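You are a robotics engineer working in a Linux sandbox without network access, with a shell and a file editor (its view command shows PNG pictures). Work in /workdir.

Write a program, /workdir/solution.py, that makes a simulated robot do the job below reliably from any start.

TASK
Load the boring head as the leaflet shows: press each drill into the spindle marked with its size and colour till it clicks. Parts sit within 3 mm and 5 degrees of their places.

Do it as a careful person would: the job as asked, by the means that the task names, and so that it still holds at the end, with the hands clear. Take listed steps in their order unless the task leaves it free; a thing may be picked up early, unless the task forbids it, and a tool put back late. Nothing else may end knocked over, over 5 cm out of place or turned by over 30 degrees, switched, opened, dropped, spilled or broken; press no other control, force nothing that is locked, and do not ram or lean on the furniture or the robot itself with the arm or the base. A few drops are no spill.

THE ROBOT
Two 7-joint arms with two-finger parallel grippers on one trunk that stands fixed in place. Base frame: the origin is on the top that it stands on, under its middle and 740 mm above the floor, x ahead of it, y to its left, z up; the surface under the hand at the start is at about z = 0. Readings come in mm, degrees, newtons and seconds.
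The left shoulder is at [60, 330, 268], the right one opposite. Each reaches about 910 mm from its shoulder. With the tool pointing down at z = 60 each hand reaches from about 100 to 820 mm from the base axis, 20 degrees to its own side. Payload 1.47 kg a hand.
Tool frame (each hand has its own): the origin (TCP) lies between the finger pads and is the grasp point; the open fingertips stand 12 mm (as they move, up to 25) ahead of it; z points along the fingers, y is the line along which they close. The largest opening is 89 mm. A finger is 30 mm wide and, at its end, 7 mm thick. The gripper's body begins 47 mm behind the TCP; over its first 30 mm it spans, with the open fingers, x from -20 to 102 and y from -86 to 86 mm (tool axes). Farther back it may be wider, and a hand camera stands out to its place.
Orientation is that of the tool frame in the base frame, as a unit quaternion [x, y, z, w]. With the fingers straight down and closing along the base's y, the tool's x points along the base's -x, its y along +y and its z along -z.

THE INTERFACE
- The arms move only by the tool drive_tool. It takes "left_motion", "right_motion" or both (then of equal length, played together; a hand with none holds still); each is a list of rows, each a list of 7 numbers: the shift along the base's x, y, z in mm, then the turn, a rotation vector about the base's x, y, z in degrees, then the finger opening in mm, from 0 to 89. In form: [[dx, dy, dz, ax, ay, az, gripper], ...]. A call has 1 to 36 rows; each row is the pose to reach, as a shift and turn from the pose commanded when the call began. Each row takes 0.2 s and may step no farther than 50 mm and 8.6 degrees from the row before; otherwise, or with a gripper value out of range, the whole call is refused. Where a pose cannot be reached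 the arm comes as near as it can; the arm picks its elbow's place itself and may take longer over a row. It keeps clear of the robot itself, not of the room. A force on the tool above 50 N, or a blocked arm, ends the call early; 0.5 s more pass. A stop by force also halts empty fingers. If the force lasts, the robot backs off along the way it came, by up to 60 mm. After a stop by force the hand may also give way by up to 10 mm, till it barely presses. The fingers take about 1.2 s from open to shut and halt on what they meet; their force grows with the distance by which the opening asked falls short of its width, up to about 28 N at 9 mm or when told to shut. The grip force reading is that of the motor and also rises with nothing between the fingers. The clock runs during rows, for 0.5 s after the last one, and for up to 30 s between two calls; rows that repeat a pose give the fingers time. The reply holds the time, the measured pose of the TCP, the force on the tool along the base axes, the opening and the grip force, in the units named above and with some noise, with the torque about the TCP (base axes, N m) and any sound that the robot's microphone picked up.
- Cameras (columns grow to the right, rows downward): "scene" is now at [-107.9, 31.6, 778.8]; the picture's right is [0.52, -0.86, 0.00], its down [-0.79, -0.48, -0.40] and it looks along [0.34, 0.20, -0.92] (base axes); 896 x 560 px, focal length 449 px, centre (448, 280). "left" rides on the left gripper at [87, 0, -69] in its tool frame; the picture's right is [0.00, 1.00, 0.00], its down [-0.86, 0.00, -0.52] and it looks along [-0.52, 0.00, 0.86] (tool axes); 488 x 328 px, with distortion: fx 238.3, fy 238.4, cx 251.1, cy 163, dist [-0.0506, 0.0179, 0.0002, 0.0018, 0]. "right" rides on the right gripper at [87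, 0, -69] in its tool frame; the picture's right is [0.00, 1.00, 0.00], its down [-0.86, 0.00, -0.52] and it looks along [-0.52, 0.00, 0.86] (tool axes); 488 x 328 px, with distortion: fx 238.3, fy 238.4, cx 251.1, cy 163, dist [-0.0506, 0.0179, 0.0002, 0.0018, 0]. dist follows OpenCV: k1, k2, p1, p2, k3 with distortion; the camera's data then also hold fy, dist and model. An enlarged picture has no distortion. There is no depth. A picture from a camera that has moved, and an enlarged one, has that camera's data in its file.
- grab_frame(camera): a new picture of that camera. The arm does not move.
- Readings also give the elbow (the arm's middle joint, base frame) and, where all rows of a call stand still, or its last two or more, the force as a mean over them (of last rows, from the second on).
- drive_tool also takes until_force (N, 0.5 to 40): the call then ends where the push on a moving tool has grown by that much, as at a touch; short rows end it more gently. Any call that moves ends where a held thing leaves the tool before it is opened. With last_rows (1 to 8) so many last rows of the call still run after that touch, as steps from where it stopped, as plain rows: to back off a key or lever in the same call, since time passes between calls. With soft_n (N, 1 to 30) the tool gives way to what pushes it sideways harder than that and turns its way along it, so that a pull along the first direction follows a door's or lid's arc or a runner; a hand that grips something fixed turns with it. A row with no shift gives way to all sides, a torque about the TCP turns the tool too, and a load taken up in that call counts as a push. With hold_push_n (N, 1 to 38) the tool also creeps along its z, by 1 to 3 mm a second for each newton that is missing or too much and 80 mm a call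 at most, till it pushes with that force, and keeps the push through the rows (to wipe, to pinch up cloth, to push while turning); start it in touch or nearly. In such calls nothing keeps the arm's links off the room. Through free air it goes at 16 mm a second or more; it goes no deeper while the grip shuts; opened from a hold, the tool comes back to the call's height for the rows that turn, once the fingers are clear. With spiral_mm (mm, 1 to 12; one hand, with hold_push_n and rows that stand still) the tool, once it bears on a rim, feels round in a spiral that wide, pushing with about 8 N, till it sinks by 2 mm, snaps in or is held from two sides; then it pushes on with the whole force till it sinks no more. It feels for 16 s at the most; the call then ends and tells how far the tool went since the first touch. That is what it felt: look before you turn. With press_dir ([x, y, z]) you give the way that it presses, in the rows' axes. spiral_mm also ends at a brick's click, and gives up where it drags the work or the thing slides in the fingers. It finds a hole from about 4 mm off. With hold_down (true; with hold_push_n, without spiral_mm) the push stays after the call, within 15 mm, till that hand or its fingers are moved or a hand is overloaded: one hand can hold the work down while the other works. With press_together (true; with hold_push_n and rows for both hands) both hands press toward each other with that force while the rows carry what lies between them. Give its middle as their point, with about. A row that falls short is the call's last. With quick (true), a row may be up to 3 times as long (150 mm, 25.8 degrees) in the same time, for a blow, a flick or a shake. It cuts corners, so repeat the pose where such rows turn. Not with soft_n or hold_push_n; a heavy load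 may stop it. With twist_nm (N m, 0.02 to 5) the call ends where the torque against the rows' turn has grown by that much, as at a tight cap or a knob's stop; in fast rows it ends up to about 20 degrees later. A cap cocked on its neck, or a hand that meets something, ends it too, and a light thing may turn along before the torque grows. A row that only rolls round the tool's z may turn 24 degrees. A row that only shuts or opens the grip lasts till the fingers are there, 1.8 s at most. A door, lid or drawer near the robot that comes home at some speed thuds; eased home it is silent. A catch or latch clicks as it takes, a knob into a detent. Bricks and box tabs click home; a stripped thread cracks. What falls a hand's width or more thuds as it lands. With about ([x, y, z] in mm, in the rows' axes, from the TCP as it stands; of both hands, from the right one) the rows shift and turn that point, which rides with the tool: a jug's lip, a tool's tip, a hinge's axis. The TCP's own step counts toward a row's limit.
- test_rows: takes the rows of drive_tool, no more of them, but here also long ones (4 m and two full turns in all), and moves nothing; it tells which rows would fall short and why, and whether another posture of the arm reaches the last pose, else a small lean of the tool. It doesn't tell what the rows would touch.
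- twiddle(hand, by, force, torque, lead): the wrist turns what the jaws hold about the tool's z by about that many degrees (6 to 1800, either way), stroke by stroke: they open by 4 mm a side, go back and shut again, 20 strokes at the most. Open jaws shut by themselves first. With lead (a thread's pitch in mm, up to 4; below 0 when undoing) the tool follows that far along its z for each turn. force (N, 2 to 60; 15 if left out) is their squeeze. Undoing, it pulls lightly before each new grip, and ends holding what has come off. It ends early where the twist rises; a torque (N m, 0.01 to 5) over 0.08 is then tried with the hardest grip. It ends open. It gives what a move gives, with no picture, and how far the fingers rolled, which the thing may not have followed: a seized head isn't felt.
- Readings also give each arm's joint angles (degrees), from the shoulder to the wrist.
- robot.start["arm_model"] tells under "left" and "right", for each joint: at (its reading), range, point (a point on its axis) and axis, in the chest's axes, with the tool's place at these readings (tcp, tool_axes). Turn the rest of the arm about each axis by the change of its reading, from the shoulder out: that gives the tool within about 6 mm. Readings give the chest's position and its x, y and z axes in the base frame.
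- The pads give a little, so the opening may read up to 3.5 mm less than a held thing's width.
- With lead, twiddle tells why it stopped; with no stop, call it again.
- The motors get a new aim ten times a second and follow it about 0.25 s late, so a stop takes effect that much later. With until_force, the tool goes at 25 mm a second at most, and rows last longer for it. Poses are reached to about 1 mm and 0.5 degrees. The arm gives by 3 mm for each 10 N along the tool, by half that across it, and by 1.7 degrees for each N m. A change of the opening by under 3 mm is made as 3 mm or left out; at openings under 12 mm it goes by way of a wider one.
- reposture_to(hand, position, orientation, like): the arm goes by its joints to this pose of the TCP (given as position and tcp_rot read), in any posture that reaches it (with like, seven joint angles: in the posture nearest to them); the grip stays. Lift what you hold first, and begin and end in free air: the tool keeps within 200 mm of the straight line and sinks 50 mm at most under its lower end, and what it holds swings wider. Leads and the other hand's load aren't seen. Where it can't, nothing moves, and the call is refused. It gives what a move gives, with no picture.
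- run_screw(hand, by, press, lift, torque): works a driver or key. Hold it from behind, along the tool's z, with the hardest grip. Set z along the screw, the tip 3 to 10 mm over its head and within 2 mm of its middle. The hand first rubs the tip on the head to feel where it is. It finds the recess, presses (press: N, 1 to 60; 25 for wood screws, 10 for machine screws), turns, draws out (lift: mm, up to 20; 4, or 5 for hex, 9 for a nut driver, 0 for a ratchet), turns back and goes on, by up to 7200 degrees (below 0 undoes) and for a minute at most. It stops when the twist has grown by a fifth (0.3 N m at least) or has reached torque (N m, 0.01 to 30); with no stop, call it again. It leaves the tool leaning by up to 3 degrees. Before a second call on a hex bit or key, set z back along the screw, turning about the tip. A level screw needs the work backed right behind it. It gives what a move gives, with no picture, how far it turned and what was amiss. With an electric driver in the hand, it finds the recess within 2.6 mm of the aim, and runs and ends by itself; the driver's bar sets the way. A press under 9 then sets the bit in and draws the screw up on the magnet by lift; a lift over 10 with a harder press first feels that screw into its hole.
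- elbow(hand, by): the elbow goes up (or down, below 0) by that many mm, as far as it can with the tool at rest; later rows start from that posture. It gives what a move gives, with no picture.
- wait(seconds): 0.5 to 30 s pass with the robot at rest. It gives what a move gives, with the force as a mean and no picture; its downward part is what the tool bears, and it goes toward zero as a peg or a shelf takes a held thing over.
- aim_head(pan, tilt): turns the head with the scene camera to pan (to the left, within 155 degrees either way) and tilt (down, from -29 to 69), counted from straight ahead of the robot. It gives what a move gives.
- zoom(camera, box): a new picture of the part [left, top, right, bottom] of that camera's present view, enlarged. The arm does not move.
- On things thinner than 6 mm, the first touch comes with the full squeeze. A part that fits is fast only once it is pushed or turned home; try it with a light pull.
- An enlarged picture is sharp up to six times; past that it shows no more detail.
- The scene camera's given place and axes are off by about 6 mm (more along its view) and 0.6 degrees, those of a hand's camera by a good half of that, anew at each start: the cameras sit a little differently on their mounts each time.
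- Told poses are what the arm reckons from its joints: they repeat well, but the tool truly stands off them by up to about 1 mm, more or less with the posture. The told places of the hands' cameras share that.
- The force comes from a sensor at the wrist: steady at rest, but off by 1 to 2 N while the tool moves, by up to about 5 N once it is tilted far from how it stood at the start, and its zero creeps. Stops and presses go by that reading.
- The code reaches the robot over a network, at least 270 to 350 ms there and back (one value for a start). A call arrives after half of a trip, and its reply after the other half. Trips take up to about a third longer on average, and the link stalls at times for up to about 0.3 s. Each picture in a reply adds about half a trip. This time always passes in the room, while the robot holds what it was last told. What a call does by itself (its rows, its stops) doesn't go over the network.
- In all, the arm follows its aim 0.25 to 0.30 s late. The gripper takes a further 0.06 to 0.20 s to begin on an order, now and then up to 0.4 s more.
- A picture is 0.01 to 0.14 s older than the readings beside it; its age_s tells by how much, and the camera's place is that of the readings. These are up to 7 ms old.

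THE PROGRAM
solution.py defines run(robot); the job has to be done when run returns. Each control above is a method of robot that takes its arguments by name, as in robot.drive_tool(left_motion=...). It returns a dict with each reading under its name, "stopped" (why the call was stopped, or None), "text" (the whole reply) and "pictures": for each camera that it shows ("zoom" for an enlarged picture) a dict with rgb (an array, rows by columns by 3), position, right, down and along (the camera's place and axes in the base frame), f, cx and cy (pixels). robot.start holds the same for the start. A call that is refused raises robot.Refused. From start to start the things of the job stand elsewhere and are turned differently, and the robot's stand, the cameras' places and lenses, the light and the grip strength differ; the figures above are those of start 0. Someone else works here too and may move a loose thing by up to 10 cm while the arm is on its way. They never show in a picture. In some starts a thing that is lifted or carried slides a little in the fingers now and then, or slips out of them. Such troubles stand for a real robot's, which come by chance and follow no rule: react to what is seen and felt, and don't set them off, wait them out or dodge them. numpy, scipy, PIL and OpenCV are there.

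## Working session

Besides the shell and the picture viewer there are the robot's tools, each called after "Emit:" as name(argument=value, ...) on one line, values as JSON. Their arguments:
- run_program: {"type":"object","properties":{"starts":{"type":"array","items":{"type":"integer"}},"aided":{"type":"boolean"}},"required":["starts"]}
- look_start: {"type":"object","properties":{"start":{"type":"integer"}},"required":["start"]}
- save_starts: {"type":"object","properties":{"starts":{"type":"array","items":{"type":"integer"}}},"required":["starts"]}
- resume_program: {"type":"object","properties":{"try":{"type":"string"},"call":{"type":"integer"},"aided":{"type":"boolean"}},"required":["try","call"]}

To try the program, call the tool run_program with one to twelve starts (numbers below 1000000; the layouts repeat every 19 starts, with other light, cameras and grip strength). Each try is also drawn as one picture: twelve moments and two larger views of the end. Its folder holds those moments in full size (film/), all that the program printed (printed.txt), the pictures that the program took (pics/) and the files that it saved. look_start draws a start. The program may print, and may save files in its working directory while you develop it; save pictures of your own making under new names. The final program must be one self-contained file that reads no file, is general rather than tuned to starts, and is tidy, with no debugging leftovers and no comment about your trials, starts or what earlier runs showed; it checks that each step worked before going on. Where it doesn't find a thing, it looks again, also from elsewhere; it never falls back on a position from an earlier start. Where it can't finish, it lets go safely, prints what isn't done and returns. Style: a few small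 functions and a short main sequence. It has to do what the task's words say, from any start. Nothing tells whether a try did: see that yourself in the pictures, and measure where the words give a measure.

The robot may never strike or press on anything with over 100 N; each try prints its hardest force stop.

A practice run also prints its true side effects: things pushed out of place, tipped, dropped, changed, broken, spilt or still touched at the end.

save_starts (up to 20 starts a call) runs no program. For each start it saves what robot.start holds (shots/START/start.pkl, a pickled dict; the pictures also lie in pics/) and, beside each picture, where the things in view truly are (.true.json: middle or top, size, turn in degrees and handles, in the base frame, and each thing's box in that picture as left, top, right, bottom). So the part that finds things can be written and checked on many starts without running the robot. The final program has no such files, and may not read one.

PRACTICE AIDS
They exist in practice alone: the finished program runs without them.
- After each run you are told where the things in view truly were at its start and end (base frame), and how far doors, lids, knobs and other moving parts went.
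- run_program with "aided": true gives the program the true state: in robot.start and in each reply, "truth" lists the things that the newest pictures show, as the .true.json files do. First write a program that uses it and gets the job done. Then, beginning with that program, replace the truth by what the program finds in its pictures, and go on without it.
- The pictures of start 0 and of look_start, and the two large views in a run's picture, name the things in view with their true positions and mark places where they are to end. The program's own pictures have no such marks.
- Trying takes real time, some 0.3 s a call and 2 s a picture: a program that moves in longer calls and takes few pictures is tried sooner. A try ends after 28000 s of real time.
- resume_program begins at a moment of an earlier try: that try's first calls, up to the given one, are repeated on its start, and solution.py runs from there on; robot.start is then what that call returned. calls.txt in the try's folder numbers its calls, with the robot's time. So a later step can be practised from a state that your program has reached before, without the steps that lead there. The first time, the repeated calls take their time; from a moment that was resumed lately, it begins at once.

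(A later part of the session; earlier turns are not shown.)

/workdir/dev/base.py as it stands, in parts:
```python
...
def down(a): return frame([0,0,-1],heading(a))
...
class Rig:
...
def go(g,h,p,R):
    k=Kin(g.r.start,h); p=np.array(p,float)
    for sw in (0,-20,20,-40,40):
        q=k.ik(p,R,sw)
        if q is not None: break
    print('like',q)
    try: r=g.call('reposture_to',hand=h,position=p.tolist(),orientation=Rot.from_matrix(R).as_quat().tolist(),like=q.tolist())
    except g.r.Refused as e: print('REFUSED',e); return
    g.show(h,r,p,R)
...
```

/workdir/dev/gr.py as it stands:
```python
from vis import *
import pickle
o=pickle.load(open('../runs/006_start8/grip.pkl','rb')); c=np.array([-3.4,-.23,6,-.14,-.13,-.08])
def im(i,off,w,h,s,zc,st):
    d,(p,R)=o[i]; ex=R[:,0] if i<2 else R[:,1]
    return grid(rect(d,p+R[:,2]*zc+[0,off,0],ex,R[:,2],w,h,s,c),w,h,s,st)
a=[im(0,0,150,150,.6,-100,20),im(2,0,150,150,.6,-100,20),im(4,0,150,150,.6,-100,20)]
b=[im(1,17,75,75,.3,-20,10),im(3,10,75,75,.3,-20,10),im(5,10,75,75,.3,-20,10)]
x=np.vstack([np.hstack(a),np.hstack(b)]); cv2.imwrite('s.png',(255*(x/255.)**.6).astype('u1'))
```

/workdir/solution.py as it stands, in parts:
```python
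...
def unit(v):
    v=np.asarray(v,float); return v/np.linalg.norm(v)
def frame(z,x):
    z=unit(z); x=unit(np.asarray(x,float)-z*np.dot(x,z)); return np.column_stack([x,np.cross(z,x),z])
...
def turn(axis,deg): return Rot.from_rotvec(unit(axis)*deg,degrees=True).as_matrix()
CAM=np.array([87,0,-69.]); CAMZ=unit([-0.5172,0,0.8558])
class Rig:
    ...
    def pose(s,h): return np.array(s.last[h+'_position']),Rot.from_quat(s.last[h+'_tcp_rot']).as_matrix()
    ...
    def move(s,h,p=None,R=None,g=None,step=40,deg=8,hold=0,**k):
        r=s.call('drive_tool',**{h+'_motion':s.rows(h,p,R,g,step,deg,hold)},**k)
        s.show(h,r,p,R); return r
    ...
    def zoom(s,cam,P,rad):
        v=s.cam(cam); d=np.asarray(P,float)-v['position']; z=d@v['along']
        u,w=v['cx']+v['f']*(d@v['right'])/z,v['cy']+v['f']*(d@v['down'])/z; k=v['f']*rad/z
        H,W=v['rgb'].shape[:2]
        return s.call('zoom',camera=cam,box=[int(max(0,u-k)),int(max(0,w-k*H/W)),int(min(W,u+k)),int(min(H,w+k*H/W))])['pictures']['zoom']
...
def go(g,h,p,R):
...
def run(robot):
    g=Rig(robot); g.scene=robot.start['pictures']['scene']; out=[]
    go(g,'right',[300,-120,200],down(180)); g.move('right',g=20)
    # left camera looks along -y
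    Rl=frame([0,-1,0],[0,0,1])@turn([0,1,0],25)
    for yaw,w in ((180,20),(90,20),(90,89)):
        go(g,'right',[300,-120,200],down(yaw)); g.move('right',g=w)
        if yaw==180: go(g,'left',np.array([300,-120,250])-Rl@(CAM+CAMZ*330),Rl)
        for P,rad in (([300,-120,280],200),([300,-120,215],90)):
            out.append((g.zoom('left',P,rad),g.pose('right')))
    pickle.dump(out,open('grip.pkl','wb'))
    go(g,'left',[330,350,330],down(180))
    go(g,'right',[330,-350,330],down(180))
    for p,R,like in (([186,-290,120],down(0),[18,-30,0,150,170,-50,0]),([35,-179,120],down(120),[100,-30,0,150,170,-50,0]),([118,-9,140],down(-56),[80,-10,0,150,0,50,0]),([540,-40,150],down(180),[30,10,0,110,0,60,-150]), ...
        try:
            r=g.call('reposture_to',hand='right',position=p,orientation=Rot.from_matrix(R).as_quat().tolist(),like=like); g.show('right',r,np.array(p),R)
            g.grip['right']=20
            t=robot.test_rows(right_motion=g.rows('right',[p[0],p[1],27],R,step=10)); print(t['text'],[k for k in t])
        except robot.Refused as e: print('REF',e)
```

View /workdir/dev/s.png

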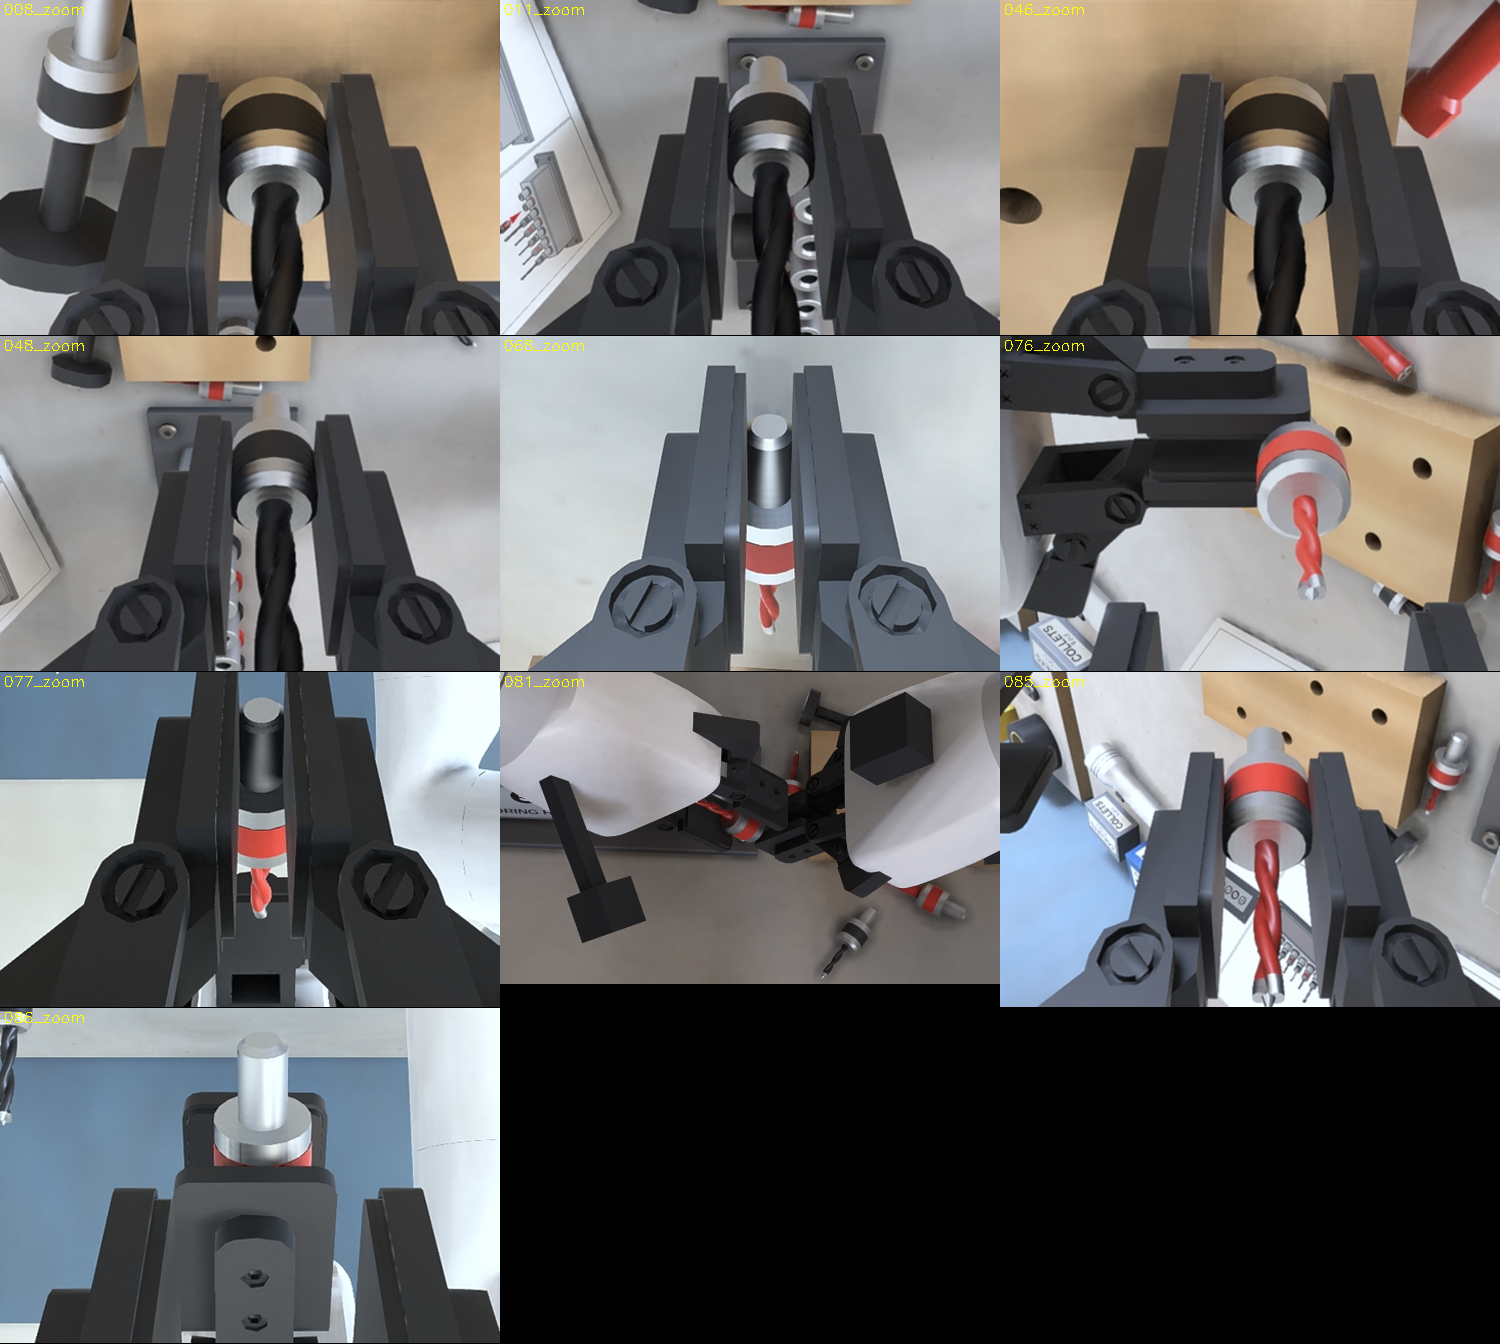

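```bash
cd /workdir; sed -i 's/300,-120/330,-330/g; s/for yaw,w in ((180,20),(90,20),(90,89))/for yaw,w in ((0,20),(90,20),(90,89))/; s/if yaw==180: go/if yaw==0: go/; s/go(g,.right.,\[330,-330,200\],down(180)); //' solution.py; sed -i 's/like=q.tolist())/**({} if q is None else dict(like=q.tolist())))/' solution.py dev/base.py
```

```text
(no output)
```

Emit:
run_program(starts=[8], aided=true)

```text
start 8: the program crashed; ended at 7 s after 5 calls; force stops 0; side effects: none; picture: runs/007_start8/film.png
truly, at the start (base frame, mm): thick drill middle [293.0, -125.0, 55.0], turned -90.0 degrees; thin drill middle [195.0, -188.0, 10.0], turned -175.0 degrees; thin drill middle [197.0, -80.0, 10.0], turned -35.0 degrees; thin drill middle [329.0, -35.0, 10.0], turned -97.0 degrees; thick drill middle [348.0, -100.0, 55.0], turned -90.0 degrees; cam borer middle [240.0, -138.0, 10.0], turned 133.0 degrees; hinge borer middle [392.0, -82.0, 13.0], turned 164.0 degrees; boring head leaflet middle [581.0, -42.0, 133.0], turned -83.0 degrees; drill block middle [320.0, -150.0, 15.0], turned -90.0 degrees
truly, at the end (base frame, mm): thick drill middle [293.0, -125.0, 55.0], turned -90.0 degrees; thin drill middle [195.0, -188.0, 10.0], turned -175.0 degrees; thin drill middle [197.0, -80.0, 10.0], turned -35.0 degrees; thin drill middle [329.0, -35.0, 10.0], turned -97.0 degrees; thick drill middle [348.0, -100.0, 55.0], turned -90.0 degrees; cam borer middle [240.0, -138.0, 10.0], turned 133.0 degrees; hinge borer middle [392.0, -82.0, 13.0], turned 164.0 degrees; drill block middle [320.0, -150.0, 15.0], turned -90.0 degrees; torch middle [590.0, -430.0, 22.0], turned -110.0 degrees; boring head leaflet middle [581.0, -42.0, 133.0],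 turned -83.0 degrees; chuck box middle [710.0, -360.0, 25.0], turned -86.0 degrees
1.9 right [ 317.  -230.3  370.2] err None None F [0.0, -0.2, 0.1] w 20.4 0.0 q [  59  -44  -23  126  -16   95 -139] None []
like [  0.   -39.97   0.   155.81  -0.    64.16  -0.  ]
5.7 right [ 330.3 -330.2  199.9] err [ 0.3 -0.2 -0.1] 0.1 F [-0.1, 0.4, 0.2] w 20.4 0.0 q [  0 -40   0 156   0  64   0] None []
6.7 right [ 330.4 -330.1  200.2] err None None F [0.1, 0.4, 0.3] w 20.4 0.0 q [  0 -40  -1 156   0  64   0] None []
like [  34.48   22.92    0.    144.88  128.34  107.73 -169.46]
REFUSED it found no way there; nothing moved
Traceback (most recent call last):
  File "solution.py", line 88, in run
    out.append((g.zoom('left',P,rad),g.pose('right')))
                ~~~~~~^^^^^^^^^^^^^^
  File "solution.py", line 35, in zoom
    return s.call('zoom',camera=cam,box=[int(max(0,u-k)),int(max(0,w-k*H/W)),int(min(W,u+k)),int(min(H,w+k*H/W))])['pictures']['zoom']
           ~~~~~~^^^^^^^^^^^^^^^^^^^^^^^^^^^^^^^^^^^^^^^^^^^^^^^^^^^^^^^^^^^^^^^^^^^^^^^^^^^^^^^^^^^^^^^^^^^^^^^^^
  File "solution.py", line 15, in call
    r=getattr(s.r,name)(**k); s.last.update(r); return r
Refused: -298 is not a number from 0 to 488
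```

```bash
cd /workdir/dev; d=$(ls -d ../runs/* | tail -1); ls $d; sed -i 's/006_start8/007_start8/' gr.py; python3 gr.py
```

```text
calls.txt
film
film.png
pics
printed.txt
solution.pyTraceback (most recent call last):
  File "/workdir/dev/gr.py", line 3, in <module>
    o=pickle.load(open('../runs/007_start8/grip.pkl','rb')); c=np.array([-3.4,-.23,6,-.14,-.13,-.08])
                  ~~~~^^^^^^^^^^^^^^^^^^^^^^^^^^^^^^^^^^^^
FileNotFoundError: [Errno 2] No such file or directory: '../runs/007_start8/grip.pkl'
```

```bash
cd /workdir; python3 - <<'E'
s=open('solution.py').read()
i=s.index("    g.move('right',g=20)"); j=s.index("    pickle.dump(out")
s=s[:i]+'''    a=unit([0,1,1]); z=unit([0,1,-1]); T=np.array([300,-80,180.])
    Rl=frame(-a,[-1,0,0])@turn([0,1,0],25)
    go(g,'left',T-z*50-Rl@(CAM+CAMZ*330),Rl)
    for x,w in ((a,20),(a,89),([1,0,0],20)):
        go(g,'right',T,frame(z,x)); g.move('right',g=w)
        for P,rad in ((T-z*80,200),(T-z*15,90)):
            out.append((g.zoom('left',P,rad),g.pose('right')))
    out=out[4:]+out[:4]
'''+s[j:]
open('solution.py','w').write(s)
E
sed -i 's/007_start8/008_start8/; s/+\[0,off,0\]/+np.array([0,.707,.707])*off/' dev/gr.py
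```

```text
(no output)
```

Emit:
run_program(starts=[8], aided=true)

```text
start 8: the program ran to its end; ended at 43 s after 24 calls; force stops 0; side effects: bh block is still touched; bh drill1 is still touched; picture: runs/008_start8/film.png
truly, at the start (base frame, mm): thick drill middle [293.0, -125.0, 55.0], turned -90.0 degrees; thin drill middle [195.0, -188.0, 10.0], turned -175.0 degrees; thin drill middle [197.0, -80.0, 10.0], turned -35.0 degrees; thin drill middle [329.0, -35.0, 10.0], turned -97.0 degrees; thick drill middle [348.0, -100.0, 55.0], turned -90.0 degrees; cam borer middle [240.0, -138.0, 10.0], turned 133.0 degrees; hinge borer middle [392.0, -82.0, 13.0], turned 164.0 degrees; boring head leaflet middle [581.0, -42.0, 133.0], turned -83.0 degrees; drill block middle [320.0, -150.0, 15.0], turned -90.0 degrees
truly, at the end (base frame, mm): thick drill middle [234.0, -144.0, 55.0], turned -89.0 degrees; thin drill middle [173.0, -193.0, 10.0], turned -92.0 degrees; thin drill middle [185.0, -76.0, 10.0], turned -150.0 degrees; thin drill middle [329.0, -35.0, 10.0], turned -97.0 degrees; thick drill middle [288.0, -119.0, 55.0], turned -90.0 degrees; cam borer middle [191.0, -149.0, 10.0], turned -16.0 degrees; hinge borer middle [392.0, -82.0, 13.0], turned 164.0 degrees; drill block middle [260.0, -168.0, 15.0], turned -90.0 degrees; boring head leaflet middle [583.0, -42.0, 133.0], turned -83.0 degrees; torch middle [590.0, -430.0, 22.0], turned -110.0 degrees; folding rule middle [550.0, 520.0, 17.0], turned -78.0 degrees; chuck box middle [710.0, -360.0, 25.0], turned -86.0 degrees
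like [  69.7   -26.91  -40.    124.73   33.93   79.14 -164.88]
1.8 left [314.3  46.5 377.3] err [-0.05  0.07  0.16] 0.3 F [-0.1, -0.4, 0.0] w 88.8 0.1 q [  69  -27  -39  125   34   79 -165] None []
like [  28.89  -32.85    0.    164.77   64.3    43.36 -108.51]
4.4 right [299.5 -79.7 179.9] err [-0.5  0.3 -0.1] 0.1 F [-0.1, 0.1, 0.0] w 88.8 0.0 q [  29  -33    0  165   64   43 -108] None []
6.4 right [299.7 -79.9 180. ] err None None F [0.0, 0.1, 0.0] w 20.4 0.2 q [  29  -33    0  165   64   43 -108] None []
like [  28.89  -32.85    0.    164.77   64.3    43.36 -108.51]
8.4 right [299.7 -79.9 180. ] err [-0.3  0.1  0. ] 0.3 F [-0.1, 0.2, 0.1] w 20.4 0.2 q [  29  -33    0  165   64   43 -108] None []
10.4 right [299.7 -79.9 179.9] err None None F [0.1, 0.0, 0.0] w 88.8 0.1 q [  29  -33    0  165   64   43 -108] None []
like [ 28.88 -32.85   0.   164.77  64.3   43.41 -18.53]
14.1 right [299.7 -80.2 180.3] err [-0.3 -0.2  0.3] 0.1 F [0.3, 0.2, 0.3] w 88.8 0.0 q [ 28 -33   1 165  64  44 -18] None []
16.1 right [300.  -80.5 180.3] err None None F [0.0, 0.6, 0.1] w 19.5 0.0 q [ 28 -33   1 165  64  44 -19] None []
like [  26.5   -44.6   -20.    134.51  -13.89   88.37 -167.62]
19.0 left [329.9 350.6 329.8] err [-0.1  0.6 -0.2] 0.4 F [0.3, 0.4, 0.1] w 88.8 0.0 q [  27  -45  -21  134  -14   88 -167] None []
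like [  26.54  -44.61  -20.    134.52  -13.89   88.37 -167.59]
23.0 right [ 329.8 -349.9  330.1] err [-0.2  0.1  0.1] 0.3 F [-0.3, 0.3, 0.1] w 19.5 0.1 q [  28  -45  -21  134  -15   89 -167] None []
28.6 right [ 185.4 -290.4  120.1] err [-0.6 -0.4  0.1] 0.3 F [-0.1, 0.2, 0.1] w 19.5 0.1 q [108 -68 -50 171 133 -74 -79] None []
every row is in reach ['stopped', 'text', 'every row is in reach', 'truth', 'pictures']
REF it found no way there; nothing moved
33.8 right [118.3  -9.1 139.8] err [ 0.3 -0.1 -0.2] 0.2 F [-0.4, 0.2, -0.4] w 19.5 0.0 q [ -2 -75  69 147  64  88  85] None []
every row is in reach ['stopped', 'text', 'every row is in reach', 'truth', 'pictures']
39.6 right [540.2 -38.4 152.2] err [0.2 1.6 2.2] 0.4 F [-3.3, 0.2, 4.8] w 19.5 0.1 q [  24   22    8  102   -4   57 -146] None []
every row is in reach ['stopped', 'text', 'every row is in reach', 'truth', 'pictures']
42.1 right [ 327.7 -144.9   30.8] err [ 7.7  5.1 10.8] 0.8 F [9.0, 2.0, 19.7] w 19.5 0.0 q [  38   -2   -3  159    2   23 -147] None []
every row is in reach ['stopped', 'text', 'every row is in reach', 'truth', 'pictures']
```

```bash
cd /workdir/dev; rm s.png; python3 gr.py
```

```text
(no output)
```

View /workdir/dev/s.png

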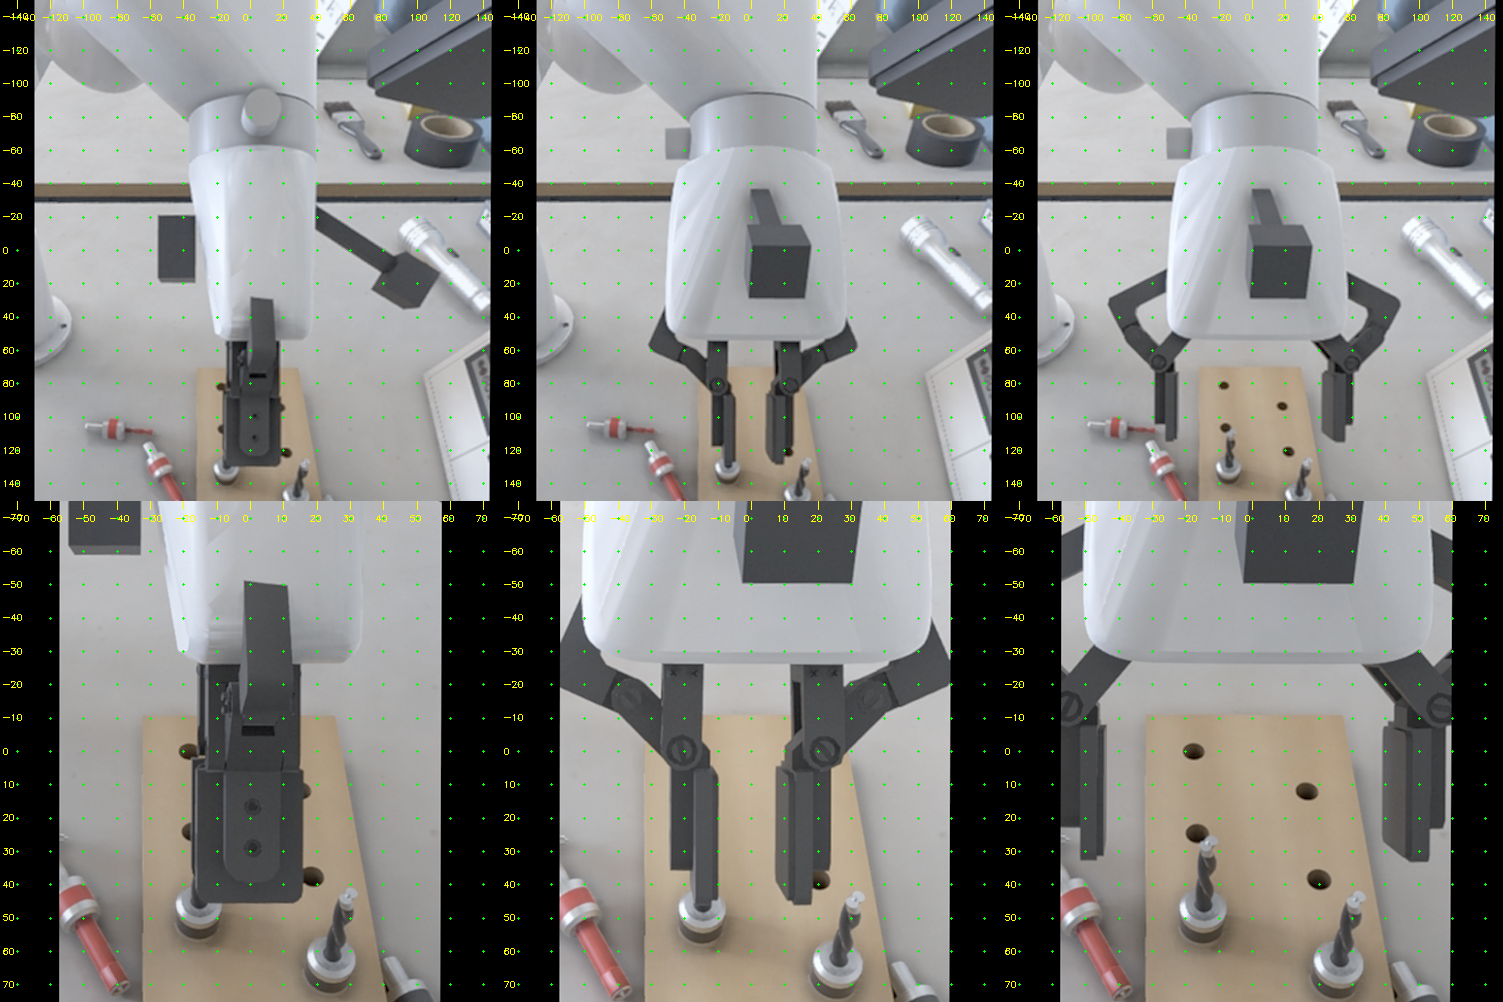

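```bash
cd /workdir; cat dev/base.py - > solution.py <<'E'
def run(robot):
    g=Rig(robot); g.scene=robot.start['pictures']['scene']
    g.show=lambda h,r,*a: None
    go(g,'right',[300,-400,330],down(0))
    def touch(name,p,d,R,ax):
        g.move('left',p,R,hold=1)
        r=g.move('left',np.array(p)+d,R,step=2,until_force=3)
        p1=g.pose('left')[0]; r=g.move('left',p1+unit(d)*1.5,R,hold=3)
        print(name,p,'stop',p1,'pressed',r['left_position'],r['left_ft_force'],r['left_grip_width'])
        g.move('left',p,R)
    R=down(270)
    go(g,'left',[230,140,200],R); g.move('left',g=20)
    touch('table',[200,140,35],[0,0,-15],R,2)
    for z in (40,50,60,70,78,84,89,92):
        g.move('left',[225,140,z],R)
        touch('wall y',[225 if z<65 else 250,140,z],[50,0,0],R,0)
    g.move('left',[230,140,130],R)
    touch('top',[290,140,110],[0,0,-25],R,2) if 0 else None
    R=down(180); go(g,'left',[230,140,150],R)
    for z in (85,70,55,40):
        g.move('left',[245,140,z],R)
        touch('wall x',[262,140,z],[30,0,0],R,0)
    g.move('left',[262,140,110],R)
    touch('top',[284,140,105],[0,0,-25],R,2)
E
```

```text
(no output)
```

Emit:
run_program(starts=[8], aided=true)

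```text
start 8: the program ran to its end; ended at 128 s after 74 calls; force stops 0; side effects: none; picture: runs/009_start8/film.png
truly, at the start (base frame, mm): thick drill middle [293.0, -125.0, 55.0], turned -90.0 degrees; thin drill middle [195.0, -188.0, 10.0], turned -175.0 degrees; thin drill middle [197.0, -80.0, 10.0], turned -35.0 degrees; thin drill middle [329.0, -35.0, 10.0], turned -97.0 degrees; thick drill middle [348.0, -100.0, 55.0], turned -90.0 degrees; cam borer middle [240.0, -138.0, 10.0], turned 133.0 degrees; hinge borer middle [392.0, -82.0, 13.0], turned 164.0 degrees; boring head leaflet middle [581.0, -42.0, 133.0], turned -83.0 degrees; drill block middle [320.0, -150.0, 15.0], turned -90.0 degrees
truly, at the end (base frame, mm): thick drill middle [293.0, -125.0, 55.0], turned -90.0 degrees; thin drill middle [195.0, -188.0, 10.0], turned -175.0 degrees; thin drill middle [197.0, -80.0, 10.0], turned -35.0 degrees; thin drill middle [329.0, -35.0, 10.0], turned -97.0 degrees; thick drill middle [348.0, -100.0, 55.0], turned -90.0 degrees; cam borer middle [240.0, -138.0, 10.0], turned 133.0 degrees; hinge borer middle [392.0, -82.0, 13.0], turned 164.0 degrees; drill block middle [320.0, -150.0, 15.0], turned -90.0 degrees; boring head leaflet middle [581.0, -42.0, 133.0], turned -83.0 degrees; torch middle [590.0, -430.0, 22.0], turned -110.0 degrees
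like [-16.26 -45.23   0.   137.3    0.    87.93 -16.27]
like [ 48.11 -43.93   0.   157.97   0.    65.96 -41.89]
table [200, 140, 35] stop [200.5 139.4  25.2] pressed [200.5, 139.5, 25.1] [-0.5, 0.8, 4.3] 20.4
wall y [225, 140, 40] stop [247.5 140.1  40.2] pressed [247.8, 140.2, 40.1] [-3.4, -0.8, 1.4] 20.1
wall y [225, 140, 50] stop [252.6 140.1  50.3] pressed [253.4, 140.2, 51.0] [-2.0, 0.1, 2.8] 20.4
wall y [225, 140, 60] stop [267.9 139.6  59.6] pressed [268.1, 139.5, 59.6] [-3.8, -1.6, 1.8] 19.5
wall y [250, 140, 70] stop [267.9 140.   70.3] pressed [268.2, 140.3, 70.2] [-3.6, -0.5, 1.3] 19.5
wall y [250, 140, 78] stop [267.9 140.4  78.3] pressed [268.7, 139.8, 77.9] [-2.1, 0.9, 1.3] 20.1
wall y [250, 140, 84] stop [267.8 140.2  83.8] pressed [269.4, 140.1, 83.9] [-1.7, -0.6, 0.9] 20.1
wall y [250, 140, 89] stop [275.8 139.5  88.7] pressed [277.6, 139.9, 89.0] [-2.0, -0.4, -0.4] 20.4
wall y [250, 140, 92] stop [275.7 140.2  92.5] pressed [277.4, 139.4, 92.7] [-0.9, -0.3, 1.7] 20.4
like [  48.14  -39.8     0.    164.29   -0.     55.52 -131.85]
wall x [262, 140, 85] stop [277.1 139.7  85.2] pressed [277.2, 139.8, 85.2] [-2.9, -0.6, 2.1] 20.4
wall x [262, 140, 70] stop [277.  140.   69.7] pressed [276.9, 140.0, 69.6] [-3.1, -1.6, 1.6] 20.4
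wall x [262, 140, 55] stop [276.6 140.6  54.7] pressed [276.5, 139.9, 54.3] [-2.6, -0.3, 0.7] 20.4
wall x [262, 140, 40] stop [276.2 140.3  39.6] pressed [276.3, 139.9, 39.4] [-2.8, -1.2, -0.8] 20.4
top [284, 140, 105] stop [284.4 139.4  93.4] pressed [284.3, 139.4, 93.3] [-0.8, -0.6, 3.5] 20.4
```

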